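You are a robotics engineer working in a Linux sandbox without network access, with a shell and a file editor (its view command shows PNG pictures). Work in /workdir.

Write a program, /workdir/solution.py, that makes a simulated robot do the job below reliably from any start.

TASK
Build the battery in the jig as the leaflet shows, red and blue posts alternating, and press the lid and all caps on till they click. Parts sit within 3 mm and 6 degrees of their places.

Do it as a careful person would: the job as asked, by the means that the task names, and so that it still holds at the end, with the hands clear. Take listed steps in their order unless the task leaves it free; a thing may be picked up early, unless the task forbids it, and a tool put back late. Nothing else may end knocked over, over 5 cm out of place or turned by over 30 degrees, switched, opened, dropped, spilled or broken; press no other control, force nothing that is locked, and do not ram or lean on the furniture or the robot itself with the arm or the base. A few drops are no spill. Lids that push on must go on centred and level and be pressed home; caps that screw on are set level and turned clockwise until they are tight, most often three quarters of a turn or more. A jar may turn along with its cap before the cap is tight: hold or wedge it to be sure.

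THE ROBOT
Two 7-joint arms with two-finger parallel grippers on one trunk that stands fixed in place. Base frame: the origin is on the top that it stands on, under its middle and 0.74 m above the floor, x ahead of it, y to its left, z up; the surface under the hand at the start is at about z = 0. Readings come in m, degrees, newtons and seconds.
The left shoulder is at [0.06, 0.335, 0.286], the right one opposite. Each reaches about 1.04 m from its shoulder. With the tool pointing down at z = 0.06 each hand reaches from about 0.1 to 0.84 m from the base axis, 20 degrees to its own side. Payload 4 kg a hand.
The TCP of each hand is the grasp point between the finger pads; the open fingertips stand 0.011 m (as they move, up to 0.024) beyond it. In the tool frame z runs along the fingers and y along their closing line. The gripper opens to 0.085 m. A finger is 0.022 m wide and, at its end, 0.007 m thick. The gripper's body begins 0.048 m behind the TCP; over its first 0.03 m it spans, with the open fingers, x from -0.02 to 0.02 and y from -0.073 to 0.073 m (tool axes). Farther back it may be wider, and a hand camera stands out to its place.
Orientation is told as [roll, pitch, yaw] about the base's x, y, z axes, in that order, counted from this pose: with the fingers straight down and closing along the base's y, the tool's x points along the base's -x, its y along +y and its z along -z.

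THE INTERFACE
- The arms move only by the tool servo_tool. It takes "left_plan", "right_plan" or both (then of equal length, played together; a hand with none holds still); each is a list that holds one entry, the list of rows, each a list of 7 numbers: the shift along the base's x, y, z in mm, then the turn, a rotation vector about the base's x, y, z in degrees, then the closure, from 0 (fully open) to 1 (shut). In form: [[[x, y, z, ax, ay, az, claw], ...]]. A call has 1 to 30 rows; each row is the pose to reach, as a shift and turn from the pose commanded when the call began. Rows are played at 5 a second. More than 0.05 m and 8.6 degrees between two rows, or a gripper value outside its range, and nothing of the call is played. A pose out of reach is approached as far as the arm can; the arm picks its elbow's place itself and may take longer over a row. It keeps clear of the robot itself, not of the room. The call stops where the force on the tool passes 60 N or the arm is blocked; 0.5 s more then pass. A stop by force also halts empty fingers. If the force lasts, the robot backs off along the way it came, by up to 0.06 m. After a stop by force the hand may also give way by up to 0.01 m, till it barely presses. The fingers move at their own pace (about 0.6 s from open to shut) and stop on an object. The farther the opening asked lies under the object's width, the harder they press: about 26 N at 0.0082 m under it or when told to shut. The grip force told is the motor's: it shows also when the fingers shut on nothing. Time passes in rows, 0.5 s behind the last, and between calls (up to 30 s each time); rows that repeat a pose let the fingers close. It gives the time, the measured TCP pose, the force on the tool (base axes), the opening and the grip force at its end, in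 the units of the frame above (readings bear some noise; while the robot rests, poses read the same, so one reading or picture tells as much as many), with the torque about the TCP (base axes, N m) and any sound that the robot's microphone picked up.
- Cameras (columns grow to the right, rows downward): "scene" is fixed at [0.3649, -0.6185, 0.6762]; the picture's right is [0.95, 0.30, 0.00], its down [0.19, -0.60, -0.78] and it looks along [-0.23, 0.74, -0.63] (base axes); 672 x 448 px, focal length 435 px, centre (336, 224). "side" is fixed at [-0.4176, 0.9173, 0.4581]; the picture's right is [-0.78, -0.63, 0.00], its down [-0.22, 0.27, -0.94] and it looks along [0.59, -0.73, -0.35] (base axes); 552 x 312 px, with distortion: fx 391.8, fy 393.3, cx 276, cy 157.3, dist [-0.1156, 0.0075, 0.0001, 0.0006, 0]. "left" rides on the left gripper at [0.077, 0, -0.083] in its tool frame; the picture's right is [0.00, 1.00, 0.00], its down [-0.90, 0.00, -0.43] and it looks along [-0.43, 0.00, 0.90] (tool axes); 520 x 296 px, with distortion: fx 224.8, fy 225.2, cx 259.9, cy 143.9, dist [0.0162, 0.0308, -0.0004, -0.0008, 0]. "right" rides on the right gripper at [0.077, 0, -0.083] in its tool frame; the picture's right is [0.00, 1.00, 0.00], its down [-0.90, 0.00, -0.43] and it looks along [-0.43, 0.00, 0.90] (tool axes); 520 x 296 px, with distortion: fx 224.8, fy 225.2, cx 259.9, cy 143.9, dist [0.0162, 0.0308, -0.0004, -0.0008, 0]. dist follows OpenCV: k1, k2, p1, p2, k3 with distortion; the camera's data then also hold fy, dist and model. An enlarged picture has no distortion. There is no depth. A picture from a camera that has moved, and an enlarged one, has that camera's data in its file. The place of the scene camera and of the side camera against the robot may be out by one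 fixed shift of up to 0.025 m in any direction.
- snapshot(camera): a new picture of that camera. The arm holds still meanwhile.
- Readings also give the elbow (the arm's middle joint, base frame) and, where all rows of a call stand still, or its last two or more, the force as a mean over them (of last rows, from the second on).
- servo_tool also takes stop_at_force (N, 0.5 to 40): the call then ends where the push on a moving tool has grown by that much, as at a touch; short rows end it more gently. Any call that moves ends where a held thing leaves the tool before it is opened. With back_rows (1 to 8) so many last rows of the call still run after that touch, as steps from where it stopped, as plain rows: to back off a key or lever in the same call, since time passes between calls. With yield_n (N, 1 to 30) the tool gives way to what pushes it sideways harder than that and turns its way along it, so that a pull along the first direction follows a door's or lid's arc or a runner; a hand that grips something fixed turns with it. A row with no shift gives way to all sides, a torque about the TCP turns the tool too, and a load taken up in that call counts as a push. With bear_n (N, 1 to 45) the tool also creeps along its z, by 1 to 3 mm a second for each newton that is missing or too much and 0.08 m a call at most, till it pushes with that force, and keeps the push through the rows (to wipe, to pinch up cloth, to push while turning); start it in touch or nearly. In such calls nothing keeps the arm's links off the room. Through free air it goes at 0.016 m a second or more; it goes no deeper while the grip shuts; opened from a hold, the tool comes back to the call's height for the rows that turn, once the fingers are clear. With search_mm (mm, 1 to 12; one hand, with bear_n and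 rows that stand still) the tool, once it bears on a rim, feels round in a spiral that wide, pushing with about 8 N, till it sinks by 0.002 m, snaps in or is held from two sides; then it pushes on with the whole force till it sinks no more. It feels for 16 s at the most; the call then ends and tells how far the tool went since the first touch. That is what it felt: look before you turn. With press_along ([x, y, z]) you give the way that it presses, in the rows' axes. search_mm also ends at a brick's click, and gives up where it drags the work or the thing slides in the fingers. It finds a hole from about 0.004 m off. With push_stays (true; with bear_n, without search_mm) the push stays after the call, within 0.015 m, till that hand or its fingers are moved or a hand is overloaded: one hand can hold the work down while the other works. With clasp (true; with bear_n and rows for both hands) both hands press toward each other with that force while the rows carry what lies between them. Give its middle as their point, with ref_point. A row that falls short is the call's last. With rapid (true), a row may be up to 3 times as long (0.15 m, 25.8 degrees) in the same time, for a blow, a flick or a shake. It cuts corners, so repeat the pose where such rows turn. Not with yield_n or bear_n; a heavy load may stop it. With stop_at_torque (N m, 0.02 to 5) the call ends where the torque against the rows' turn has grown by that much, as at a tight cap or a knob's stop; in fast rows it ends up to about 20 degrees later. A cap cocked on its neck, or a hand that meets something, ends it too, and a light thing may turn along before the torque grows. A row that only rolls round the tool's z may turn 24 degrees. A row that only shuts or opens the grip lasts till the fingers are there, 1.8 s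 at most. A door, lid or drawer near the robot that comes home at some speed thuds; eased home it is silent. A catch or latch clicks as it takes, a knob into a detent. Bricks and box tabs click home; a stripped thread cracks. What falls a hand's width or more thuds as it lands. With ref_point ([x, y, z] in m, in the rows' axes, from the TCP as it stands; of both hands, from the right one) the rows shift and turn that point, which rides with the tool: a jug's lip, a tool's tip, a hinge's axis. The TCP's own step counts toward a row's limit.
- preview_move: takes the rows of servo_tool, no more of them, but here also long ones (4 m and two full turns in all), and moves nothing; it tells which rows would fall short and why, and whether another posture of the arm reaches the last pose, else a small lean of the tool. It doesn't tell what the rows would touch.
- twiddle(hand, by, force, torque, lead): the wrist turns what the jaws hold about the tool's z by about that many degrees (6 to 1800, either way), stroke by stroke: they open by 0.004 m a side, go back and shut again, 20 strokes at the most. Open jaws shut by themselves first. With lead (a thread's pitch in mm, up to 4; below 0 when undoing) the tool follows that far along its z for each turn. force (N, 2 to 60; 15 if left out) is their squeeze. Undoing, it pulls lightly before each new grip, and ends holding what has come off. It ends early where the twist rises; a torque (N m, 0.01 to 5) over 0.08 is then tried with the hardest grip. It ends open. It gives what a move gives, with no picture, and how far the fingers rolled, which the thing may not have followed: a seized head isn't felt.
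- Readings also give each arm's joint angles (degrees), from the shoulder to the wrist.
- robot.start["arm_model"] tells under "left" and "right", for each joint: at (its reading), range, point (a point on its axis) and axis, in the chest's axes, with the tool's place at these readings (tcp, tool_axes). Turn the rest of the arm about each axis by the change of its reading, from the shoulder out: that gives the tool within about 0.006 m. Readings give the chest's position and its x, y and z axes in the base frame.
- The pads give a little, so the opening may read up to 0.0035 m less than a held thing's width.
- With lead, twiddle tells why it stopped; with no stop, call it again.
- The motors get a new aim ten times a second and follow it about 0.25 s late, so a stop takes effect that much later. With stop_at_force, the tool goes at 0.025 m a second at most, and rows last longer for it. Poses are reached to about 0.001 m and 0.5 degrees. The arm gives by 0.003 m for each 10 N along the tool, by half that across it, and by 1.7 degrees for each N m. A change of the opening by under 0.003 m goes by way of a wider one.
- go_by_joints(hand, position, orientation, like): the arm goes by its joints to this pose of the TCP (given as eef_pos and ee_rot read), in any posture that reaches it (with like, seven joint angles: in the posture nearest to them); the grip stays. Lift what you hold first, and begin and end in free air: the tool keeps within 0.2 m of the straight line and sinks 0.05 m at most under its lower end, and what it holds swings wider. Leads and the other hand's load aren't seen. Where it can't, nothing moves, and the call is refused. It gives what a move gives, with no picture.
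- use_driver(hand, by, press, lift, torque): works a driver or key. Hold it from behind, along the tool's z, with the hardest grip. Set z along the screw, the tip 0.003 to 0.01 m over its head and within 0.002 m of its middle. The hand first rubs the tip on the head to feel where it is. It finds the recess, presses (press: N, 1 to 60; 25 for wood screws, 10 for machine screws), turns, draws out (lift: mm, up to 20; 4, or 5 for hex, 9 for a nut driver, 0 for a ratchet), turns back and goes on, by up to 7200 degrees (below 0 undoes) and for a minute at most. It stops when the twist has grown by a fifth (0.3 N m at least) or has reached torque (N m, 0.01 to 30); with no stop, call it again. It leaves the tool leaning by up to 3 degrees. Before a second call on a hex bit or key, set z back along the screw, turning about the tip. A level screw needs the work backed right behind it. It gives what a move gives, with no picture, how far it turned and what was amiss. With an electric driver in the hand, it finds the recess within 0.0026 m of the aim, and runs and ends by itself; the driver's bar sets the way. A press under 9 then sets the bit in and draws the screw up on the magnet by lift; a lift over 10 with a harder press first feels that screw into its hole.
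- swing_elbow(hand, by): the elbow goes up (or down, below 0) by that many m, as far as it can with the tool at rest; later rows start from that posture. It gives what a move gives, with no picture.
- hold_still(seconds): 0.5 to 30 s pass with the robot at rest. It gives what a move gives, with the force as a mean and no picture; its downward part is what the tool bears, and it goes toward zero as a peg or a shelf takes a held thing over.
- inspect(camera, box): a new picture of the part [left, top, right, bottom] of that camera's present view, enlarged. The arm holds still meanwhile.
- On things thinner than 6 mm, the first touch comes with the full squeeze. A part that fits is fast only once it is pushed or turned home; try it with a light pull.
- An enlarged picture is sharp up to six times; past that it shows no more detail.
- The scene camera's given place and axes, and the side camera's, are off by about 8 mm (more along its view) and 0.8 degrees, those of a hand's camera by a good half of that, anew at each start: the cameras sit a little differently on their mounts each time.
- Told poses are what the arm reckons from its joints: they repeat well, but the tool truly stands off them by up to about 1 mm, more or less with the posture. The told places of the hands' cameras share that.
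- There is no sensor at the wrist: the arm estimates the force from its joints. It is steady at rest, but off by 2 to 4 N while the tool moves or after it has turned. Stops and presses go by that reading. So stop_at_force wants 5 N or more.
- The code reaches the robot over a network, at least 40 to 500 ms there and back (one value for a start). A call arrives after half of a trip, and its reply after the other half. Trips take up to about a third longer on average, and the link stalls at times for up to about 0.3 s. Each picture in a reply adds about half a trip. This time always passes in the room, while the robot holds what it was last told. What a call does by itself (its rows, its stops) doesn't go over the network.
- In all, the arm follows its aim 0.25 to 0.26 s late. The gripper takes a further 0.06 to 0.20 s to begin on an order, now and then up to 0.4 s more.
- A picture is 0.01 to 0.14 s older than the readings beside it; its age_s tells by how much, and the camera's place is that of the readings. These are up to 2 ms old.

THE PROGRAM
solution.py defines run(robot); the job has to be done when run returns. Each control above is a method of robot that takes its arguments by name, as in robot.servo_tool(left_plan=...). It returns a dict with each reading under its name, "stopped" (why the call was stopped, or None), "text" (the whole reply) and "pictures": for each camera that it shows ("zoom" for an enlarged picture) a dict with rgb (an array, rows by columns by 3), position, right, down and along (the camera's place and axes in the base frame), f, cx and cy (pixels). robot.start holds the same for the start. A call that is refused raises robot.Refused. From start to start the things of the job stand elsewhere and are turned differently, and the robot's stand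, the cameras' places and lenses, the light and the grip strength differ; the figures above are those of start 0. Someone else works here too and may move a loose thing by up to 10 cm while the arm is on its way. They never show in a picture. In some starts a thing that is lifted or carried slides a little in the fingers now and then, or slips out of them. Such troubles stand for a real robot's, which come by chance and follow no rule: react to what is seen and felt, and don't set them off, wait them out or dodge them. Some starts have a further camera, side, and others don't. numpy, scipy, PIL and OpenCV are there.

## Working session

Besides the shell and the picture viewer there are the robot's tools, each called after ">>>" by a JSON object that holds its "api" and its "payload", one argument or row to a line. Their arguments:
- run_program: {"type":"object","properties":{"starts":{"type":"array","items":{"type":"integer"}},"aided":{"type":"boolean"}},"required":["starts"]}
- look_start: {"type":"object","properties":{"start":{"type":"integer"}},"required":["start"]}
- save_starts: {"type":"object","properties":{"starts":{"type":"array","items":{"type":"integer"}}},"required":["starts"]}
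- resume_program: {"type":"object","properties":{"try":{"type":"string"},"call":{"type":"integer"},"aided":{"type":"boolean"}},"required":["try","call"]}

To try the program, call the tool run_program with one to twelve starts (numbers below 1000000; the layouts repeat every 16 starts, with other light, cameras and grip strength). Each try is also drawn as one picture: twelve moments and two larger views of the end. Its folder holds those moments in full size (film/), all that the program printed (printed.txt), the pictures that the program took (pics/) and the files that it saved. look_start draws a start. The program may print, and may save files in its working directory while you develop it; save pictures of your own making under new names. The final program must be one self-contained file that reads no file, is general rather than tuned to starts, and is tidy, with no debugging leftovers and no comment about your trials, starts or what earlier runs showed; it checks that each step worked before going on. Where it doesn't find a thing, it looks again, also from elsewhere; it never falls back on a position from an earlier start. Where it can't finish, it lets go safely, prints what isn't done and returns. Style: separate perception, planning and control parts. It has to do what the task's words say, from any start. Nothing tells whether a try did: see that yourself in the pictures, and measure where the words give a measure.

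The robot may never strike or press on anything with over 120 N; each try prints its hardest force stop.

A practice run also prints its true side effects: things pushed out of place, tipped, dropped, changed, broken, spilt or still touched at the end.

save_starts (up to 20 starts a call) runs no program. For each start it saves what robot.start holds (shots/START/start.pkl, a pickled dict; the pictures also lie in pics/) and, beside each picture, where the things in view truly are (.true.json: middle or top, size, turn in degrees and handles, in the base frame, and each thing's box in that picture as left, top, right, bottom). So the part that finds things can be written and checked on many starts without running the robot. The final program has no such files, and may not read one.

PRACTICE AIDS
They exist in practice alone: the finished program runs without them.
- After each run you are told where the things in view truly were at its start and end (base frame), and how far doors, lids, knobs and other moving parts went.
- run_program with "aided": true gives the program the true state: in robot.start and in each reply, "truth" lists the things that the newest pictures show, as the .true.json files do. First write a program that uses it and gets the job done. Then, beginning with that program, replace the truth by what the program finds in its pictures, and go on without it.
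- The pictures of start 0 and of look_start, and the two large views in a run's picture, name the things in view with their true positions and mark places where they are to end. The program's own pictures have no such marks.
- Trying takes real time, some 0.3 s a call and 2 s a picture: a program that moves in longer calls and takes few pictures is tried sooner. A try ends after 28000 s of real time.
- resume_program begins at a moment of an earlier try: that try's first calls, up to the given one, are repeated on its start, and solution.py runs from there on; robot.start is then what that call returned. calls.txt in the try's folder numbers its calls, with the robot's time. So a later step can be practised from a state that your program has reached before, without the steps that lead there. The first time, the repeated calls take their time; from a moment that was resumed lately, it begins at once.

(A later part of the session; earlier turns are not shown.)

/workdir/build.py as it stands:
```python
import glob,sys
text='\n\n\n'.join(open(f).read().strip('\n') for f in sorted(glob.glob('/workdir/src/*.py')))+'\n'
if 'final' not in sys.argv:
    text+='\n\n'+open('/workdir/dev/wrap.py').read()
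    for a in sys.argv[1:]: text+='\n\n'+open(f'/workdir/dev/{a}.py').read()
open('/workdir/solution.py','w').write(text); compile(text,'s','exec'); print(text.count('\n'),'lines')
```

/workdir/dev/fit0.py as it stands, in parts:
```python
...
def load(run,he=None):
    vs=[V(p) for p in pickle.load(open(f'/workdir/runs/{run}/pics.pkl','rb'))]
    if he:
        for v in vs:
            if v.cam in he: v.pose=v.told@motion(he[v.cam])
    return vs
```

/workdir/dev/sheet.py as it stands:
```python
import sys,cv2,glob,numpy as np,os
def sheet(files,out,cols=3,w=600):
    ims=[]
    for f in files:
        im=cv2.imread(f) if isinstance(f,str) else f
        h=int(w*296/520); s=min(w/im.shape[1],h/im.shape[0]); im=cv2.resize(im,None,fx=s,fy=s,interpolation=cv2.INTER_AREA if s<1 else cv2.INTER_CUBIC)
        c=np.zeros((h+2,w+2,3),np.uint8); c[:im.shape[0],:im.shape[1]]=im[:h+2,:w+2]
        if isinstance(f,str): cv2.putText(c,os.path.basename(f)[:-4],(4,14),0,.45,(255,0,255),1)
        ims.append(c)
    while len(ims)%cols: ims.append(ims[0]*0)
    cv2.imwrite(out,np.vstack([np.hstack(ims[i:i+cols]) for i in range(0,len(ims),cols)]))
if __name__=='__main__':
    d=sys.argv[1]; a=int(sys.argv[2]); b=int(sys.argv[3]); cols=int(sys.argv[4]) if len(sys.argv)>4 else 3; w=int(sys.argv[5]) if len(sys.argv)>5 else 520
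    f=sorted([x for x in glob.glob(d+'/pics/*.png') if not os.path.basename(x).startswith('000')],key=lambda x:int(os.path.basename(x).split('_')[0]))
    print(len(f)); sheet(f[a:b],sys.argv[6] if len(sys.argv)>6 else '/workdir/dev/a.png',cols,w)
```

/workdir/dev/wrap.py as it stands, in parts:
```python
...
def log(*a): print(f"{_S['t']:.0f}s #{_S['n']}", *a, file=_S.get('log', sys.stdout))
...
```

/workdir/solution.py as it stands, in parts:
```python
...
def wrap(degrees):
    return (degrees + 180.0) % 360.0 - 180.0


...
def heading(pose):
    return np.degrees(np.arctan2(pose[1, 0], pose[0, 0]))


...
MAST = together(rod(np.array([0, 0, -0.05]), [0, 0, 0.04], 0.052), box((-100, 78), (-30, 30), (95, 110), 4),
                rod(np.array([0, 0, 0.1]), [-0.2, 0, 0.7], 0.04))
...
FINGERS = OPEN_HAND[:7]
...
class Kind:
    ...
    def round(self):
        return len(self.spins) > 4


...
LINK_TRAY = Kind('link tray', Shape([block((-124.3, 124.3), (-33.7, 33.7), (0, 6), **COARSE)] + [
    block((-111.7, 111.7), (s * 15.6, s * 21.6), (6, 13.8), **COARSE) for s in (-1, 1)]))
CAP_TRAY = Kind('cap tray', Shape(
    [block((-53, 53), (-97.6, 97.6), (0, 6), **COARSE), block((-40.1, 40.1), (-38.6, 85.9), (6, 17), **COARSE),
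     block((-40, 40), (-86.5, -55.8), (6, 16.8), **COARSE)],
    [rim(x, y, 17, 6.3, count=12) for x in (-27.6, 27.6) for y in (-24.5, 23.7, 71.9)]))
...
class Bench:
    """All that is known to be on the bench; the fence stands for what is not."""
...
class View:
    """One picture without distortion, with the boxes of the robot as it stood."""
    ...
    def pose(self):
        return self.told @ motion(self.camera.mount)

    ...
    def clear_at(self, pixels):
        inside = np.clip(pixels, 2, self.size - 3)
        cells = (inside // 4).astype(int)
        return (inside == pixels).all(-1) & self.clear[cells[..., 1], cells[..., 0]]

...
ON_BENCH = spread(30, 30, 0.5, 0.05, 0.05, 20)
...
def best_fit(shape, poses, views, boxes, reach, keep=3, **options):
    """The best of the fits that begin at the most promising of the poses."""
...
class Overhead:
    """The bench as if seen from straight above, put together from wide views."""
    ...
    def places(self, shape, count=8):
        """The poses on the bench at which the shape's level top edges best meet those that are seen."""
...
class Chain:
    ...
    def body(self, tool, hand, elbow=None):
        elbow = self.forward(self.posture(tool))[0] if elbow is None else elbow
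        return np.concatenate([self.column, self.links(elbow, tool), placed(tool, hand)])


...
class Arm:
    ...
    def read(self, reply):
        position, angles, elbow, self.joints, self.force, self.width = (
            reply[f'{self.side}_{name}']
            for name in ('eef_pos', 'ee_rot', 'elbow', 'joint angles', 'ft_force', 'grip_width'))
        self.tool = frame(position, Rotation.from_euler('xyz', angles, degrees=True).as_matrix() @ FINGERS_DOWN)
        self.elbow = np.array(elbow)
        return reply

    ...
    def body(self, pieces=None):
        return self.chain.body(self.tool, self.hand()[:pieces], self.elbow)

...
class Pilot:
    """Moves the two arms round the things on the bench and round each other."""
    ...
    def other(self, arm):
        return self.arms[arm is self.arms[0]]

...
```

>>> {"api": "run_program", "payload": {
  "starts": [13,0,7,5],
  "aided": true
}}

```text
start 13: the program ran to its end; ended at 139 s after 74 calls; force stops 0; side effects: none; picture: runs/011_start13/film.png
truly, at the start (base frame, m): plate group middle [0.17, 0.31, 0.05], turned -90.0 degrees; plate group middle [0.17, 0.262, 0.05], turned -90.0 degrees; plate group middle [0.17, 0.214, 0.05], turned -90.0 degrees; plate group middle [0.17, 0.166, 0.05], turned -90.0 degrees; plate group middle [0.17, 0.118, 0.05], turned -90.0 degrees; plate group middle [0.17, 0.07, 0.05], turned -90.0 degrees; cell link middle [0.295, -0.335, 0.005], turned 68.0 degrees; cell link middle [0.078, -0.14, 0.005], turned 63.0 degrees; cell link middle [0.219, 0.019, 0.01], turned -45.0 degrees; cell link middle [0.022, -0.145, 0.005], turned -113.0 degrees; cell link middle [0.302, 0.06, 0.005], turned -51.0 degrees; battery lid middle [0.392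, -0.447, 0.02], turned 19.0 degrees; vent cap middle [0.237, -0.362, 0.011], turned -156.0 degrees; vent cap middle [0.135, -0.274, 0.017], turned 97.0 degrees; vent cap middle [0.022, -0.4, 0.011], turned -32.0 degrees; vent cap middle [0.267, -0.469, 0.011], turned 129.0 degrees
truly, at the end (base frame, m): plate group middle [0.17, 0.31, 0.05], turned -90.0 degrees; plate group middle [0.17, 0.262, 0.05], turned -90.0 degrees; plate group middle [0.17, 0.214, 0.05], turned -90.0 degrees; plate group middle [0.17, 0.166, 0.05], turned -90.0 degrees; plate group middle [0.17, 0.118, 0.05], turned -90.0 degrees; plate group middle [0.17, 0.07, 0.05], turned -90.0 degrees; cell link middle [0.295, -0.335, 0.005], turned 68.0 degrees; cell link middle [0.078, -0.14, 0.005], turned 63.0 degrees; cell link middle [0.219, 0.019, 0.01], turned -45.0 degrees; cell link middle [0.022, -0.145, 0.005], turned -113.0 degrees; cell link middle [0.302, 0.06, 0.005], turned -51.0 degrees; battery lid middle [0.392, -0.447, 0.02], turned 19.0 degrees; vent cap middle [0.237, -0.362, 0.011], turned -156.0 degrees; vent cap middle [0.135, -0.274, 0.017], turned 97.0 degrees; vent cap middle [0.022, -0.4, 0.011], turned -32.0 degrees; vent cap middle [0.267, -0.469, 0.011], turned 129.0 degrees

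start 0: the program ran to its end; ended at 138 s after 82 calls; force stops 0; side effects: none; picture: runs/011_start0/film.png
truly, at the start (base frame, m): plate group middle [0.17, 0.61, 0.05], turned -90.0 degrees; plate group middle [0.17, 0.562, 0.05], turned -90.0 degrees; plate group middle [0.17, 0.514, 0.05], turned -90.0 degrees; plate group middle [0.17, 0.466, 0.05], turned -90.0 degrees; plate group middle [0.17, 0.418, 0.05], turned -90.0 degrees; plate group middle [0.17, 0.37, 0.05], turned -90.0 degrees; cell link middle [0.304, 0.122, 0.005], turned 37.0 degrees; cell link middle [0.307, -0.021, 0.005], turned -125.0 degrees; cell link middle [0.047, 0.212, 0.005], turned -150.0 degrees; cell link middle [0.05, 0.097, 0.005], turned -166.0 degrees; cell link middle [0.166, 0.032, 0.017], turned 108.0 degrees; battery lid middle [0.314, -0.179, 0.02], turned -76.0 degrees; vent cap middle [0.008, 0.154, 0.011], turned 88.0 degrees; vent cap middle [0.161, -0.302, 0.011], turned 94.0 degrees; vent cap middle [-0.008, -0.127, 0.011], turned 141.0 degrees; vent cap middle [0.366, 0.043, 0.011], turned 80.0 degrees
truly, at the end (base frame, m): plate group middle [0.17, 0.61, 0.05], turned -90.0 degrees; plate group middle [0.17, 0.562, 0.05], turned -90.0 degrees; plate group middle [0.17, 0.514, 0.05], turned -90.0 degrees; plate group middle [0.17, 0.466, 0.05], turned -90.0 degrees; plate group middle [0.17, 0.418, 0.05], turned -90.0 degrees; plate group middle [0.17, 0.37, 0.05], turned -90.0 degrees; cell link middle [0.304, 0.122, 0.005], turned 37.0 degrees; cell link middle [0.307, -0.021, 0.005], turned -125.0 degrees; cell link middle [0.047, 0.212, 0.005], turned -150.0 degrees; cell link middle [0.05, 0.097, 0.005], turned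 -166.0 degrees; cell link middle [0.166, 0.032, 0.017], turned 108.0 degrees; battery lid middle [0.314, -0.179, 0.02], turned -76.0 degrees; vent cap middle [0.008, 0.154, 0.011], turned 88.0 degrees; vent cap middle [0.161, -0.302, 0.011], turned 94.0 degrees; vent cap middle [-0.008, -0.127, 0.011], turned 141.0 degrees; vent cap middle [0.366, 0.043, 0.011], turned 80.0 degrees

start 7: the program ran to its end; ended at 127 s after 73 calls; force stops 0; side effects: none; picture: runs/011_start7/film.png
truly, at the start (base frame, m): plate group middle [0.17, 0.21, 0.05], turned -90.0 degrees; plate group middle [0.17, 0.162, 0.05], turned -90.0 degrees; plate group middle [0.17, 0.114, 0.05], turned -90.0 degrees; plate group middle [0.17, 0.066, 0.05], turned -90.0 degrees; plate group middle [0.17, 0.018, 0.05], turned -90.0 degrees; plate group middle [0.17, -0.03, 0.05], turned -90.0 degrees; cell link middle [0.19, -0.576, 0.005], turned 109.0 degrees; cell link middle [0.116, -0.094, 0.01], turned -57.0 degrees; cell link middle [0.315, -0.281, 0.005], turned -79.0 degrees; cell link middle [0.052, -0.183, 0.005], turned -2.0 degrees; cell link middle [0.202, -0.491, 0.005], turned -90.0 degrees; battery lid middle [0.275, -0.522, 0.02], turned -88.0 degrees; vent cap middle [0.088, -0.252, 0.011], turned -155.0 degrees; vent cap middle [0.048, -0.691, 0.011], turned -89.0 degrees; vent cap middle [0.102, -0.416, 0.011], turned -148.0 degrees; vent cap middle [0.436, -0.515, 0.011], turned -85.0 degrees
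truly, at the end (base frame, m): plate group middle [0.17, 0.21, 0.05], turned -90.0 degrees; plate group middle [0.17, 0.162, 0.05], turned -90.0 degrees; plate group middle [0.17, 0.114, 0.05], turned -90.0 degrees; plate group middle [0.17, 0.066, 0.05], turned -90.0 degrees; plate group middle [0.17, 0.018, 0.05], turned -90.0 degrees; plate group middle [0.17, -0.03, 0.05], turned -90.0 degrees; cell link middle [0.19, -0.576, 0.005], turned 109.0 degrees; cell link middle [0.116, -0.094, 0.01], turned -57.0 degrees; cell link middle [0.315, -0.281, 0.005], turned -79.0 degrees; cell link middle [0.052, -0.183, 0.005], turned -2.0 degrees; cell link middle [0.202, -0.491, 0.005], turned -90.0 degrees; battery lid middle [0.275, -0.522, 0.02], turned -88.0 degrees; vent cap middle [0.088, -0.252, 0.011], turned -155.0 degrees; vent cap middle [0.048, -0.691, 0.011], turned -89.0 degrees; vent cap middle [0.102, -0.416, 0.011], turned -148.0 degrees; vent cap middle [0.436, -0.515, 0.011], turned -85.0 degrees

start 5: the program ran to its end; ended at 116 s after 71 calls; force stops 0; side effects: none; picture: runs/011_start5/film.png
truly, at the start (base frame, m): plate group middle [0.17, 0.31, 0.05], turned -90.0 degrees; plate group middle [0.17, 0.262, 0.05], turned -90.0 degrees; plate group middle [0.17, 0.214, 0.05], turned -90.0 degrees; plate group middle [0.17, 0.166, 0.05], turned -90.0 degrees; plate group middle [0.17, 0.118, 0.05], turned -90.0 degrees; plate group middle [0.17, 0.07, 0.05], turned -90.0 degrees; cell link middle [0.272, -0.439, 0.005], turned 88.0 degrees; cell link middle [0.065, -0.154, 0.005], turned -82.0 degrees; cell link middle [0.037, -0.587, 0.005], turned -106.0 degrees; cell link middle [0.217, -0.469, 0.005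], turned -54.0 degrees; cell link middle [0.225, -0.353, 0.005], turned 59.0 degrees; battery lid middle [0.408, -0.42, 0.02], turned 88.0 degrees; vent cap middle [0.072, -0.019, 0.011], turned 26.0 degrees; vent cap middle [0.33, -0.192, 0.011], turned -107.0 degrees; vent cap middle [0.335, -0.148, 0.011], turned -19.0 degrees; vent cap middle [0.389, -0.277, 0.011], turned 56.0 degrees
truly, at the end (base frame, m): plate group middle [0.17, 0.31, 0.05], turned -90.0 degrees; plate group middle [0.17, 0.262, 0.05], turned -90.0 degrees; plate group middle [0.17, 0.214, 0.05], turned -90.0 degrees; plate group middle [0.17, 0.166, 0.05], turned -90.0 degrees; plate group middle [0.17, 0.118, 0.05], turned -90.0 degrees; plate group middle [0.17, 0.07, 0.05], turned -90.0 degrees; cell link middle [0.272, -0.439, 0.005], turned 88.0 degrees; cell link middle [0.065, -0.154, 0.005], turned -82.0 degrees; cell link middle [0.037, -0.587, 0.005], turned -106.0 degrees; cell link middle [0.217, -0.469, 0.005], turned -54.0 degrees; cell link middle [0.225, -0.353, 0.005], turned 59.0 degrees; battery lid middle [0.408, -0.42, 0.02], turned 88.0 degrees; vent cap middle [0.072, -0.019, 0.011], turned 26.0 degrees; vent cap middle [0.33, -0.192, 0.011], turned -107.0 degrees; vent cap middle [0.335, -0.148, 0.011], turned -19.0 degrees; vent cap middle [0.389, -0.277, 0.011], turned 56.0 degrees
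```

```bash
cd /workdir
cat runs/011_start13/log.txt | sed 's/  */ /g' | cut -c1-130 | awk 'NR<16 || NR>24'; grep -h "find_case\|add\|calib\|END\|TROUBLE\|reply" runs/011_start{0,5,7}/log.txt
cat >> dev/off.py <<'E'
def records(run):
    out=[]
    with open(f'/workdir/runs/{run}/rec.pkl','rb') as f:
        while True:
            try: out.append(pickle.load(f))
            except Exception: return out
def decode(r): return dict(r,pictures={k:dict(p,rgb=cv2.imdecode(p['rgb'],1)) for k,p in r['pictures'].items()})
class Replay:
    class Refused(Exception): pass
    def __init__(s,run): s.rec=records(run); s.start=decode(s.rec[0][2]); s.i=0
    def __getattr__(s,name):
        def call(**kw):
            s.i+=1; n,k,r=s.rec[s.i]; assert n==name,(s.i,n,name)
            if 'refused' in r: raise s.Refused(r['refused'])
            return decode(r)
        return call
def rec_views(run):
    """all views of a run, with the logged mounts"""
    rp=Replay(run); bench=Bench(); pilot=Pilot(rp,bench); vs=[]
    for i,(n,kw,r) in enumerate(rp.rec):
        if 'left_eef_pos' in r:
            for a in pilot.arms: a.read(r)
        if n=='inspect':
            a=pilot.arms[kw['camera']=='right']
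            v=View(decode(r)['pictures']['zoom'],a.camera,np.concatenate([a.body(len(FINGERS)),pilot.other(a).body()])); v.n=i; v.tool=a.tool; v.width=a.width; v.wide=kw['box'][2]-kw['box'][0]>=519; vs.append(v)
    for l in open(f'/workdir/runs/{run}/log.txt'):
        if ' calibrate [' in l:
            for a,m in zip(pilot.arms,eval(l[l.index('['):l.rindex(']')+1].replace('array','np.array'))): a.camera.mount=m*1e-3
    return vs,pilot,bench
E
cat > dev/m6.py <<'E'
from off import *
vs,pilot,bench=rec_views('011_start0')
sheet([v.rgb[...,::-1]*np.where(v.clear_at(np.dstack(np.meshgrid(np.arange(520),np.arange(v.size[1])))),1,0)[...,None].astype(np.uint8)//2+v.rgb[...,::-1]//2 for v in vs][:25],'/workdir/dev/a.png',5,350)
for run in ('011_start0','011_start13','011_start7','011_start5'):
    vs,pilot,bench=rec_views(run); W=[v for v in vs if v.wide]; o=Overhead(W)
    for k in (LINK_TRAY,CAP_TRAY):
        t=time.time(); P=o.places(k.shape); t1=time.time(); f=best_fit(k.shape,P,W,MAST,.006,freedom=ON_BENCH); print(run,k.name,P[0][:2,3],heading(P[0]),f.pose[:3,3],heading(f.pose).round(1),f.support.round(2),round(t1-t,1),round(time.time()-t1,1))
E
python3 dev/m6.py
```

```text
2s #1 reply [0.4503, 0.0884, 0.3601] F [1.5, 0.5, -0.2] w 0.0852 left joints allow a turn about the tool's z of: [40.0, -360.0]
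3s #2 reply [0.3699, -0.2734, 0.3598] F [-0.5, 0.7, -1.4] w 0.0852 right joints allow a turn about the tool's z of: [340.0, -70.0]
12s #3 go_by_joints right [-59.4, 20.3, 1.0, 73.5, -0.2, 86.1, 120.4]
14s #4 reply [0.0957, -0.0077, 0.36] F [0.4, -1.1, 0.6] w 0.0852 left joints allow a turn about the tool's z of: [120.0, -310.0]
16s #5 swing_elbow left [45.8, 18.1, -31.2, 83.2, -10.6, 96.6, 127.1]
16s #5 go left [96.0 -7.9 359.9 yaw 156.1 tilt 154.8] q [ 46 18 -31 83 -11 97 127] 
18s #7 reply [0.2303, 0.0359, 0.3603] F [0.1, 0.5, 0.3] w 0.0852 left joints allow a turn about the tool's z of: [50.0, -320.0]
18s #7 go left [230.3 35.9 360.3 yaw 179.9 tilt 155.0] q [ 28 17 -22 84 -13 97 130] 
20s #9 reply [0.3348, 0.1302, 0.3595] F [0.7, -0.2, 0.6] w 0.0852 left joints allow a turn about the tool's z of: [50.0, -320.0]
20s #9 go left [334.8 130.2 359.5 yaw -155.8 tilt 155.0] q [ 11 16 -13 84 -15 98 132] 
23s #11 reply [0.3923, 0.2587, 0.36] F [2.2, 0.2, 1.2] w 0.0852 left joints allow a turn about the tool's z of: [40.0, -340.0]
23s #11 go left [392.3 258.7 360.0 yaw -132.0 tilt 155.2] q [ -6 15 -3 84 -17 98 135] 
25s #13 reply [0.393, 0.4012, 0.3597] F [2.5, 0.3, 0.5] w 0.0852 left joints allow a turn about the tool's z of: [40.0, -340.0]
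25s #13 go left [393.0 401.2 359.7 yaw -108.2 tilt 154.8] q [-21 15 10 85 -20 99 139] 
27s #15 reply [0.3348, 0.5298, 0.3605] F [2.5, 1.3, 1.1] w 0.0852 left joints allow a turn about the tool's z of: [40.0, -340.0]
43s #25 reply [0.0947, 0.0067, 0.3601] F [0.5, -0.1, 0.0] w 0.0852 right joints allow a turn about the tool's z of: [310.0, -120.0
45s #26 swing_elbow right [50.9, 16.8, -23.4, 83.8, -12.8, 96.8, 129.8]
45s #26 go right [95.5 7.5 359.7 yaw -156.1 tilt 154.8] q [ 51 17 -23 84 -13 97 130] 
47s #28 reply [0.2303, -0.036, 0.3602] F [0.7, 0.6, 1.1] w 0.0852 right joints allow a turn about the tool's z of: [320.0, -50.0]
47s #28 go right [230.3 -36.0 360.2 yaw 179.9 tilt 155.0] q [ 33 16 -14 84 -14 98 132] 
50s #30 reply [0.3345, -0.13, 0.3597] F [-0.3, 0.8, -0.7] w 0.0852 right joints allow a turn about the tool's z of: [340.0, -40.0]
50s #30 go right [334.5 -130.0 359.7 yaw 155.8 tilt 155.1] q [ 17 16 -5 84 -16 98 134] 
52s #32 reply [0.3926, -0.2595, 0.3601] F [-0.7, 0.5, -0.6] w 0.0852 right joints allow a turn about the tool's z of: [340.0, -40.
52s #32 go right [392.6 -259.5 360.1 yaw 132.2 tilt 154.7] q [ 2 15 8 84 -19 99 138] 
54s #34 reply [0.3925, -0.4004, 0.3599] F [-1.5, 0.5, -1.7] w 0.0852 right joints allow a turn about the tool's z of: [340.0, -40.
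54s #34 go right [392.5 -400.4 359.9 yaw 108.0 tilt 155.0] q [-15 15 17 85 -20 100 140] 
56s #36 reply [0.3358, -0.5303, 0.3604] F [-1.0, 3.6, -2.3] w 0.0852 right joints allow a turn about the tool's z of: [340.0, -30.
56s #36 go right [335.8 -530.3 360.4 yaw 84.0 tilt 155.3] q [-30 16 29 85 -22 101 143] 
59s #38 reply [0.2296, -0.6242, 0.36] F [-2.5, 1.5, -1.9] w 0.0852 right joints allow a turn about the tool's z of: [340.0, -30.0]
60s #39 swing_elbow right [-47.9, 16.7, 38.4, 85.4, -24.4, 102.4, 146.4]
60s #39 go right [229.6 -624.0 359.7 yaw 60.3 tilt 155.0] q [-48 17 38 85 -24 102 146] 
62s #41 reply [0.0958, -0.6684, 0.36] F [-1.5, 2.7, -3.3] w 0.0852 right joints allow a turn about the tool's z of: [340.0, -30.0]
63s #42 swing_elbow right [-75.1, 16.4, 33.8, 85.1, -23.6, 101.9, 144.5]
63s #42 go right [95.9 -668.2 359.6 yaw 35.7 tilt 154.9] q [-75 16 34 85 -24 102 144] 
66s #44 reply [-0.0454, -0.653, 0.3603] F [-1.6, 1.6, -3.5] w 0.0852 right joints allow a turn about the tool's z of: [340.0, -30.
67s #45 swing_elbow right [-109.0, 15.4, 20.0, 84.6, -20.9, 100.6, 141.3]
67s #45 go right [-45.5 -653.1 360.3 yaw 12.4 tilt 155.0] q [-109 15 20 85 -21 101 141] 
67s #46 find_case [194.2 -129.8 3.8 yaw 0.1 tilt 0.0] 0.49 cpu 3.5
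74s #47 reply [0.2907, 0.7286, 0.3497] F [0.4, 1.4, 0.3] w 0.0852 left joints allow a turn about the tool's z of: [40.0, -360.0]
74s #47 go left [290.7 728.6 349.7 yaw -75.4 tilt 179.7] q [-59 20 1 74 0 86 136] 
79s #48 reply [0.4202, -0.3677, 0.3539] F [0.0, 1.7, -1.4] w 0.0852 right joints allow a turn about the tool's z of: [330.0, -90.0
80s #49 swing_elbow right [-35.8, 13.8, -32.0, 84.9, 0.6, 88.9, 142.7]
85s #50 reply [0.1039, 0.0875, 0.25] F [0.1, 0.1, 1.4] w 0.0852 right joints allow a turn about the tool's z of: [360.0, -70.0]
87s #51 swing_elbow right [71.7, 35.2, -9.1, 73.8, -5.7, 94.0, 154.6]
87s #51 go right [104.0 87.6 250.4 yaw -125.9 tilt 154.9] q [ 72 35 -9 74 -6 94 155] 
92s #53 reply [0.3724, -0.0488, 0.3497] F [0.1, 2.7, -2.1] w 0.0852 right joints allow a turn about the tool's z of: [310.0, -60.0
92s #53 go right [372.4 -48.8 349.7 yaw 132.0 tilt 155.2] q [ 37 18 17 82 -28 90 114] 
97s #55 reply [0.4797, -0.3303, 0.3502] F [-1.4, 1.4, -5.9] w 0.0852 right joints allow a turn about the tool's z of: [260.0, -140
99s #56 swing_elbow right [20.3, 15.1, 27.8, 82.2, -7.0, 84.2, 37.4]
99s #56 go right [479.9 -330.2 350.5 yaw 30.0 tilt 179.8] q [20 15 28 82 -7 84 37] 
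103s #58 reply [0.2033, 0.0645, 0.3501] F [-1.8, 1.9, -3.9] w 0.0852 right joints allow a turn about the tool's z of: [100.0, -290
103s #58 go right [203.3 64.5 350.1 yaw -20.0 tilt 154.8] q [ 105 19 25 83 17 85 -103] 
107s #60 reply [0.4397, -0.2891, 0.3568] F [-1.5, 0.6, -1.5] w 0.0852 right joints allow a turn about the tool's z of: [120.0, -28
109s #61 swing_elbow right [26.9, 10.0, 23.8, 86.8, -2.1, 84.5, -105.3]
112s #62 reply [0.2891, -0.7287, 0.35] F [-0.8, 1.5, 0.2] w 0.0852 right joints allow a turn about the tool's z of: [110.0, -290.0
114s #63 swing_elbow right [-35.4, 22.5, 39.0, 74.4, -13.9, 87.8, -97.0]
114s #63 go right [290.1 -728.6 350.0 yaw -169.7 tilt 180.0] q [-35 22 39 74 -14 88 -97] 
118s #64 reply [0.4651, 0.2309, 0.3569] F [0.8, 2.0, 0.3] w 0.0852 left joints allow a turn about the tool's z of: [110.0, -260.0]
121s #65 reply [0.103, -0.0873, 0.2499] F [0.1, 1.5, 0.9] w 0.0852 left joints allow a turn about the tool's z of: [210.0, -210.0]
123s #66 swing_elbow left [62.9, 20.9, -29.2, 94.7, 11.1, 67.3, 19.2]
123s #66 go left [103.3 -87.0 250.2 yaw -113.9 tilt 179.8] q [ 63 21 -29 95 11 67 19] 
128s #68 reply [0.2036, -0.065, 0.3498] F [1.7, 1.4, 0.5] w 0.0852 left joints allow a turn about the tool's z of: [320.0, -90.0]
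128s #68 go left [203.6 -65.0 349.8 yaw 19.8 tilt 179.7] q [ 68 15 -3 82 1 84 -90] 
131s #70 reply [0.1148, -0.1879, 0.3502] F [3.2, 2.6, 0.8] w 0.0852 left joints allow a turn about the tool's z of: [230.0, -150.0
131s #70 go left [114.8 -187.9 350.2 yaw -54.2 tilt 179.7] q [ 74 31 -19 59 10 92 -36] 
135s #72 reply [0.3258, -0.0594, 0.3538] F [0.3, 1.4, 0.9] w 0.0852 left joints allow a turn about the tool's z of: [310.0, -90.0]
139s #73 reply [0.4306, 0.1327, 0.349] F [1.6, 0.0, 0.6] w 0.0852 left joints allow a turn about the tool's z of: [330.0, -80.0]
139s #73 go left [430.6 132.7 349.0 yaw 122.1 tilt 179.7] q [ 47 15 26 82 -6 84 -144] 
139s #74 add case [200.8 -127.2 3.5 yaw 0.7 tilt 0.1] 
139s #74 calibrate [array([ -2.3, 11.2, 2.1, 15.2, 11.2, -12.8]), array([ 7.1, -1.9, -7.8, -7.5, -5.8, -14.2])] cpu 5.3
139s #74 END cpu 7
2s #2   reply [0.3744, 0.0296, 0.3602] F [0.9, -1.5, 2.3] w 0.0853 right joints allow a turn about the tool's z of: [350.0, -50.0]
11s #4   reply [0.2899, -0.7279, 0.3504] F [-2.3, -4.2, 1.1] w 0.0853 right joints allow a turn about the tool's z of: [350.0, -40.0]
16s #6   reply [0.4587, 0.2822, 0.3482] F [3.8, -1.4, 1.6] w 0.0853 left joints allow a turn about the tool's z of: [340.0, -50.0]
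19s #7   reply [0.0956, -0.0065, 0.3592] F [3.8, -1.8, 2.9] w 0.0853 left joints allow a turn about the tool's z of: [340.0, -30.0]
24s #10   reply [0.2298, 0.036, 0.3596] F [1.3, -2.9, 0.3] w 0.0853 left joints allow a turn about the tool's z of: [320.0, -50.0]
26s #12   reply [0.3353, 0.1301, 0.3602] F [2.8, -2.9, 1.8] w 0.0853 left joints allow a turn about the tool's z of: [320.0, -50.0]
27s #14   reply [0.3924, 0.2593, 0.3606] F [2.9, -4.0, 2.2] w 0.0853 left joints allow a turn about the tool's z of: [320.0, -120.0]
30s #17   reply [0.3926, 0.4013, 0.3596] F [1.8, -2.3, 1.7] w 0.0853 left joints allow a turn about the tool's z of: [310.0, -120.0]
33s #20   reply [0.3353, 0.5297, 0.3594] F [3.3, -2.4, 0.8] w 0.0853 left joints allow a turn about the tool's z of: [320.0, -120.0]
36s #23   reply [0.23, 0.6247, 0.3603] F [1.9, -1.5, 0.2] w 0.0853 left joints allow a turn about the tool's z of: [310.0, -120.0]
40s #26   reply [0.095, 0.6683, 0.3599] F [2.6, -1.0, -0.2] w 0.0853 left joints allow a turn about the tool's z of: [320.0, -120.0]
42s #29   reply [-0.0454, 0.6533, 0.3601] F [1.7, -0.9, -1.6] w 0.0853 left joints allow a turn about the tool's z of: [310.0, -120.0]
47s #32   reply [0.4561, -0.2802, 0.3479] F [0.8, -1.1, 2.1] w 0.0853 right joints allow a turn about the tool's z of: [350.0, -50.0]
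51s #33   reply [0.0949, 0.0074, 0.3602] F [0.0, 0.2, 4.6] w 0.0853 right joints allow a turn about the tool's z of: [320.0, -120.0]
54s #36   reply [0.2303, -0.0354, 0.3601] F [0.6, -0.6, 1.7] w 0.0853 right joints allow a turn about the tool's z of: [340.0, -40.0]
56s #38   reply [0.3352, -0.1303, 0.3593] F [-1.4, 0.2, 4.9] w 0.0853 right joints allow a turn about the tool's z of: [340.0, -40.0]
58s #40   reply [0.3929, -0.2592, 0.3607] F [-1.7, -1.5, 1.9] w 0.0853 right joints allow a turn about the tool's z of: [340.0, -30.0]
60s #42   reply [0.3921, -0.4006, 0.3596] F [-1.5, 0.9, 2.5] w 0.0853 right joints allow a turn about the tool's z of: [340.0, -30.0]
62s #45   reply [0.3353, -0.5299, 0.3599] F [-3.9, -1.1, 4.5] w 0.0853 right joints allow a turn about the tool's z of: [340.0, -30.0]
66s #48   reply [0.23, -0.6243, 0.3601] F [-3.4, -2.0, 0.7] w 0.0853 right joints allow a turn about the tool's z of: [340.0, -30.0]
69s #51   reply [0.0955, -0.6678, 0.3592] F [-3.1, -2.7, 1.5] w 0.0853 right joints allow a turn about the tool's z of: [340.0, -30.0]
72s #54   reply [-0.0453, -0.6531, 0.3602] F [-4.2, -0.8, 1.0] w 0.0853 right joints allow a turn about the tool's z of: [340.0, -30.0]
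73s #56 find_case [206.4 193.6 0.1 yaw -0.7 tilt 0.0] 0.66 cpu 4.0
80s #57   reply [0.2903, 0.7284, 0.3498] F [-0.8, -1.4, 0.5] w 0.0853 left joints allow a turn about the tool's z of: [360.0, -50.0]
85s #58   reply [0.4148, -0.2579, 0.3546] F [-1.9, -2.2, 2.9] w 0.0853 right joints allow a turn about the tool's z of: [280.0, -80.0]
89s #59   reply [0.1039, 0.0873, 0.1595] F [-3.2, -0.7, 0.3] w 0.0853 right joints allow a turn about the tool's z of: [270.0, -210.0]
94s #62   reply [0.1562, 0.1675, 0.33] F [-2.6, -2.5, 2.2] w 0.0853 right joints allow a turn about the tool's z of: [180.0, -240.0]
98s #63   reply [0.2379, 0.159, 0.3502] F [-3.5, -2.2, 1.3] w 0.0853 right joints allow a turn about the tool's z of: [100.0, -280.0]
101s #65   reply [0.1148, 0.1869, 0.2496] F [-3.3, -2.0, 3.6] w 0.0853 right joints allow a turn about the tool's z of: [170.0, -260.0]
107s #67   reply [0.2039, 0.0648, 0.3504] F [-2.7, -3.3, 0.9] w 0.0853 right joints allow a turn about the tool's z of: [70.0, -330.0]
110s #69   reply [0.5, -0.3038, 0.351] F [-0.2, 0.0, 1.2] w 0.0853 right joints allow a turn about the tool's z of: [70.0, -330.0]
115s #71   reply [0.2893, -0.7275, 0.3505] F [0.1, -1.0, 0.8] w 0.0853 right joints allow a turn about the tool's z of: [70.0, -330.0]
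121s #73   reply [0.3719, 0.0489, 0.3505] F [2.1, -1.0, 2.9] w 0.0853 left joints allow a turn about the tool's z of: [320.0, -80.0]
126s #76   reply [0.3358, 0.0133, 0.3499] F [3.6, -2.5, 4.1] w 0.0853 left joints allow a turn about the tool's z of: [230.0, -170.0]
132s #78   reply [0.2947, -0.0178, 0.3502] F [3.0, -1.3, 0.3] w 0.0853 left joints allow a turn about the tool's z of: [140.0, -270.0]
138s #81   reply [0.4308, 0.5273, 0.3499] F [3.3, -3.0, 2.5] w 0.0853 left joints allow a turn about the tool's z of: [60.0, -310.0]
138s #82 add case [201.2 197.5 0.5 yaw -0.5 tilt 0.0] 
138s #82 calibrate [array([ 1.3,  2.2, -5.3, 19.9, -3.1,  9.9]), array([ 2. , -3.3, -6.7,  9.7, -0.8,  9.2])] cpu 6.1
138s #82 END cpu 8
1s #1   reply [0.5427, -0.0195, 0.3598] F [1.1, -2.3, 0.1] w 0.0851 left joints allow a turn about the tool's z of: [40.0, -330.0]
2s #2   reply [0.4409, -0.5743, 0.3603] F [2.3, -0.9, -0.8] w 0.0851 right joints allow a turn about the tool's z of: [40.0, -360.0]
6s #3   reply [0.0951, -0.0082, 0.3606] F [1.7, -3.8, 0.0] w 0.0851 left joints allow a turn about the tool's z of: [50.0, -320.0]
8s #5   reply [0.2306, 0.0366, 0.3602] F [0.8, -3.3, -0.4] w 0.0851 left joints allow a turn about the tool's z of: [50.0, -320.0]
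9s #7   reply [0.3354, 0.1297, 0.3589] F [3.2, -2.6, -1.3] w 0.0851 left joints allow a turn about the tool's z of: [40.0, -340.0]
11s #9   reply [0.3921, 0.2594, 0.3603] F [2.8, -1.5, -2.0] w 0.0851 left joints allow a turn about the tool's z of: [40.0, -340.0]
13s #11   reply [0.3929, 0.4005, 0.3599] F [4.1, -0.1, -2.4] w 0.0851 left joints allow a turn about the tool's z of: [40.0, -340.0]
15s #13   reply [0.3351, 0.53, 0.3604] F [2.0, -0.6, -3.1] w 0.0851 left joints allow a turn about the tool's z of: [30.0, -340.0]
17s #15   reply [0.23, 0.6241, 0.36] F [3.0, 1.7, -4.3] w 0.0851 left joints allow a turn about the tool's z of: [30.0, -340.0]
20s #18   reply [0.0957, 0.6682, 0.3602] F [2.9, 1.5, -4.0] w 0.0851 left joints allow a turn about the tool's z of: [30.0, -340.0]
23s #21   reply [-0.0457, 0.6528, 0.3602] F [2.5, 0.6, -4.8] w 0.0851 left joints allow a turn about the tool's z of: [30.0, -340.0]
30s #24   reply [0.0957, 0.0077, 0.3594] F [3.5, 0.8, -2.3] w 0.0851 right joints allow a turn about the tool's z of: [40.0, -340.0]
32s #26   reply [0.2303, -0.0355, 0.36] F [-0.5, 0.9, -2.1] w 0.0851 right joints allow a turn about the tool's z of: [40.0, -340.0]
34s #28   reply [0.3353, -0.1301, 0.3602] F [0.2, 0.8, -2.0] w 0.0851 right joints allow a turn about the tool's z of: [40.0, -340.0]
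36s #30   reply [0.3925, -0.2599, 0.36] F [0.9, 1.4, -0.8] w 0.0851 right joints allow a turn about the tool's z of: [40.0, -340.0]
38s #32   reply [0.3928, -0.4003, 0.3599] F [2.8, 0.3, -2.3] w 0.0851 right joints allow a turn about the tool's z of: [50.0, -320.0]
39s #34   reply [0.335, -0.5291, 0.3605] F [2.9, 1.5, -0.5] w 0.0851 right joints allow a turn about the tool's z of: [50.0, -320.0]
41s #36   reply [0.2294, -0.625, 0.3599] F [3.6, -0.8, -0.7] w 0.0851 right joints allow a turn about the tool's z of: [120.0, -320.0]
44s #39   reply [0.0954, -0.6685, 0.3597] F [4.6, 2.0, -1.5] w 0.0851 right joints allow a turn about the tool's z of: [120.0, -310.0]
48s #42   reply [-0.0448, -0.6524, 0.3602] F [3.0, -1.8, 1.6] w 0.0851 right joints allow a turn about the tool's z of: [120.0, -320.0]
48s #44 find_case [203.5 -107.4 -7.9 yaw -0.2 tilt 0.0] 0.68 cpu 4.1
56s #45   reply [0.2903, 0.7282, 0.3495] F [0.5, 1.5, -2.6] w 0.0851 left joints allow a turn about the tool's z of: [50.0, -360.0]
60s #46   reply [0.418, -0.2882, 0.3539] F [0.3, 0.5, -1.2] w 0.0851 right joints allow a turn about the tool's z of: [50.0, -350.0]
64s #47   reply [0.1041, 0.0874, 0.2496] F [1.9, 1.7, -1.3] w 0.0851 right joints allow a turn about the tool's z of: [50.0, -330.0]
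70s #50   reply [0.2473, 0.0277, 0.3658] F [0.6, 4.5, -2.6] w 0.0851 right joints allow a turn about the tool's z of: [180.0, -220.0]
75s #52   reply [0.3723, -0.0486, 0.3491] F [-0.6, 0.7, -0.4] w 0.0851 right joints allow a turn about the tool's z of: [290.0, -140.0]
78s #54   reply [0.2952, 0.0181, 0.3506] F [0.2, 2.4, -0.1] w 0.0851 right joints allow a turn about the tool's z of: [210.0, -200.0]
83s #56   reply [0.4309, -0.1333, 0.3504] F [0.3, 2.1, -1.8] w 0.0851 right joints allow a turn about the tool's z of: [90.0, -320.0]
87s #58   reply [0.2899, -0.7287, 0.3497] F [2.2, 0.9, 0.0] w 0.0851 right joints allow a turn about the tool's z of: [130.0, -270.0]
92s #60   reply [0.465, 0.2311, 0.3574] F [2.5, -0.9, -3.0] w 0.0851 left joints allow a turn about the tool's z of: [150.0, -260.0]
96s #61   reply [0.104, -0.0877, 0.2497] F [3.0, -1.3, -1.5] w 0.0851 left joints allow a turn about the tool's z of: [210.0, -210.0]
100s #64   reply [0.1043, -0.0907, 0.204] F [1.4, 0.9, -2.7] w 0.0851 left joints allow a turn about the tool's z of: [300.0, -150.0]
104s #65   reply [0.1038, -0.0872, 0.16] F [0.9, 1.3, -3.4] w 0.0851 left joints allow a turn about the tool's z of: [360.0, -60.0]
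109s #67   reply [0.2949, -0.0187, 0.3495] F [2.2, 0.4, -3.6] w 0.0851 left joints allow a turn about the tool's z of: [210.0, -200.0]
113s #69   reply [0.295, -0.018, 0.3502] F [-0.5, -0.3, -2.6] w 0.0851 left joints allow a turn about the tool's z of: [120.0, -250.0]
116s #70   reply [0.2953, -0.0183, 0.3503] F [1.3, -2.8, -1.2] w 0.0851 left joints allow a turn about the tool's z of: [30.0, -340.0]
116s #71 add case [199.1 -100.5 -7.0 yaw 0.0 tilt 0.0] 
116s #71 calibrate [array([ 1.6,  0.3, -2.6,  7.8,  8. ,  4.3]), array([ 6.7,  4.2, -5.3, -2.7, -0. ,  1.1])] cpu 6.0
116s #71 END cpu 8
2s #1   reply [0.0622, -0.6766, 0.3599] F [0.3, 0.1, 0.7] w 0.0852 right joints allow a turn about the tool's z of: [80.0, -260.0]
4s #2   reply [0.0949, -0.0078, 0.3602] F [0.2, -1.4, -1.1] w 0.0852 left joints allow a turn about the tool's z of: [50.0, -340.0]
7s #4   reply [0.2309, 0.0352, 0.3599] F [1.3, 0.0, -1.8] w 0.0852 left joints allow a turn about the tool's z of: [40.0, -340.0]
9s #6   reply [0.3351, 0.1302, 0.3599] F [2.3, 0.4, -0.2] w 0.0852 left joints allow a turn about the tool's z of: [40.0, -340.0]
11s #8   reply [0.3924, 0.2592, 0.3595] F [2.9, 1.0, 0.5] w 0.0852 left joints allow a turn about the tool's z of: [40.0, -340.0]
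14s #10   reply [0.3932, 0.4005, 0.3599] F [3.2, 2.7, 1.4] w 0.0852 left joints allow a turn about the tool's z of: [30.0, -340.0]
17s #13   reply [0.3343, 0.5296, 0.36] F [2.7, 2.5, 2.3] w 0.0852 left joints allow a turn about the tool's z of: [30.0, -340.0]
21s #16   reply [0.2299, 0.6242, 0.3605] F [3.5, 4.3, 1.9] w 0.0852 left joints allow a turn about the tool's z of: [30.0, -340.0]
23s #18   reply [0.0961, 0.6682, 0.3598] F [3.1, 3.5, 1.4] w 0.0852 left joints allow a turn about the tool's z of: [30.0, -340.0]
26s #21   reply [-0.0451, 0.6536, 0.36] F [4.8, 5.1, 2.3] w 0.0852 left joints allow a turn about the tool's z of: [30.0, -340.0]
32s #24   reply [0.399, -0.348, 0.355] F [1.2, 0.7, 1.2] w 0.0852 right joints allow a turn about the tool's z of: [60.0, -340.0]
36s #26   reply [0.0945, 0.008, 0.3598] F [1.0, -0.4, -1.1] w 0.0852 right joints allow a turn about the tool's z of: [30.0, -340.0]
41s #29   reply [0.2305, -0.0357, 0.3603] F [0.1, 1.4, -0.6] w 0.0852 right joints allow a turn about the tool's z of: [50.0, -340.0]
43s #31   reply [0.3355, -0.1299, 0.3589] F [0.1, 0.8, 0.3] w 0.0852 right joints allow a turn about the tool's z of: [50.0, -320.0]
46s #33   reply [0.3931, -0.2602, 0.36] F [1.3, 0.6, -0.8] w 0.0852 right joints allow a turn about the tool's z of: [50.0, -320.0]
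49s #36   reply [0.3921, -0.4008, 0.3607] F [0.4, -0.1, 0.6] w 0.0852 right joints allow a turn about the tool's z of: [120.0, -310.0]
53s #39   reply [0.3349, -0.5298, 0.3593] F [-0.2, -0.9, 1.1] w 0.0852 right joints allow a turn about the tool's z of: [50.0, -320.0]
55s #41   reply [0.2301, -0.6245, 0.3601] F [-0.3, -1.0, 1.8] w 0.0852 right joints allow a turn about the tool's z of: [120.0, -310.0]
58s #44   reply [0.0952, -0.6683, 0.3596] F [0.0, 0.0, 1.3] w 0.0852 right joints allow a turn about the tool's z of: [120.0, -310.0]
62s #47   reply [-0.0452, -0.6534, 0.3601] F [-0.2, -2.0, -0.4] w 0.0852 right joints allow a turn about the tool's z of: [120.0, -310.0]
64s #49 find_case [201.7 -199.3 -1.9 yaw -0.2 tilt 0.0] 0.82 cpu 4.0
72s #50   reply [0.3639, -0.5208, 0.3531] F [1.3, 0.8, 1.8] w 0.0852 right joints allow a turn about the tool's z of: [60.0, -330.0]
76s #51   reply [0.3713, -0.0492, 0.3504] F [2.7, 2.3, -0.6] w 0.0852 right joints allow a turn about the tool's z of: [80.0, -320.0]
81s #54   reply [0.3355, -0.0137, 0.3501] F [2.3, 0.9, -0.6] w 0.0852 right joints allow a turn about the tool's z of: [170.0, -230.0]
87s #56   reply [0.2954, 0.0188, 0.3501] F [2.4, -0.3, -0.6] w 0.0852 right joints allow a turn about the tool's z of: [270.0, -140.0]
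94s #59   reply [0.4311, -0.5276, 0.3499] F [3.0, 1.3, 1.0] w 0.0852 right joints allow a turn about the tool's z of: [310.0, -60.0]
97s #61   reply [0.2904, -0.7281, 0.3502] F [1.5, 1.5, -1.6] w 0.0852 right joints allow a turn about the tool's z of: [330.0, -60.0]
104s #63   reply [0.4159, 0.2584, 0.3544] F [3.4, 4.2, 0.0] w 0.0852 left joints allow a turn about the tool's z of: [80.0, -280.0]
108s #64   reply [0.1041, -0.0878, 0.1602] F [2.6, 2.2, 1.3] w 0.0852 left joints allow a turn about the tool's z of: [210.0, -270.0]
114s #67   reply [0.1554, -0.1675, 0.3303] F [3.5, 5.2, 0.7] w 0.0852 left joints allow a turn about the tool's z of: [240.0, -180.0]
117s #68   reply [0.2386, -0.1581, 0.3504] F [4.1, 6.1, 2.5] w 0.0852 left joints allow a turn about the tool's z of: [290.0, -100.0]
121s #70   reply [0.1142, -0.1874, 0.2494] F [3.2, 4.0, 1.3] w 0.0852 left joints allow a turn about the tool's z of: [260.0, -170.0]
126s #72   reply [0.1047, -0.0882, 0.2499] F [4.2, 5.5, 0.7] w 0.0852 left joints allow a turn about the tool's z of: [360.0, -60.0]
126s #73 add case [199.9 -199.6 -1.4 yaw -0.1 tilt 0.0] 
126s #73 calibrate [array([ 4. , -2.9, -1.6, -1.5, -3.4, -7.3]), array([-1.8, -0. , -0.4,  2.2, 10. ,  0.3])] cpu 6.2
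126s #73 END cpu 8
011_start0 link tray [0.18  0.018] 178.5 [ 0.1803  0.019  -0.0002] 179.3 0.87 4.2 1.9
011_start0 cap tray [ 0.117 -0.141] 0.0 [ 0.1185 -0.1415  0.001 ] -0.2 0.91 3.1 1.9
011_start13 link tray [ 0.183 -0.273] 0.0 [ 0.1798 -0.2729  0.0009] 0.1 0.87 4.0 2.3
011_start13 cap tray [ 0.12  -0.438] 0.0 [ 0.1205 -0.4408  0.0029] 0.1 0.91 2.9 2.0
011_start7 link tray [ 0.18  -0.375] 0.0 [ 0.1792 -0.374   0.001 ] -0.0 0.92 3.9 2.6
011_start7 cap tray [ 0.12  -0.537] 0.0 [ 0.1192 -0.5386  0.0009] -0.1 0.96 2.7 2.0
011_start5 link tray [ 0.18  -0.276] 0.0 [ 0.1781 -0.2763 -0.0026] -0.0 0.94 6.3 4.1
011_start5 cap tray [ 0.12  -0.441] 0.0 [ 0.119  -0.44   -0.0016] -0.1 0.93 7.0 3.1
```

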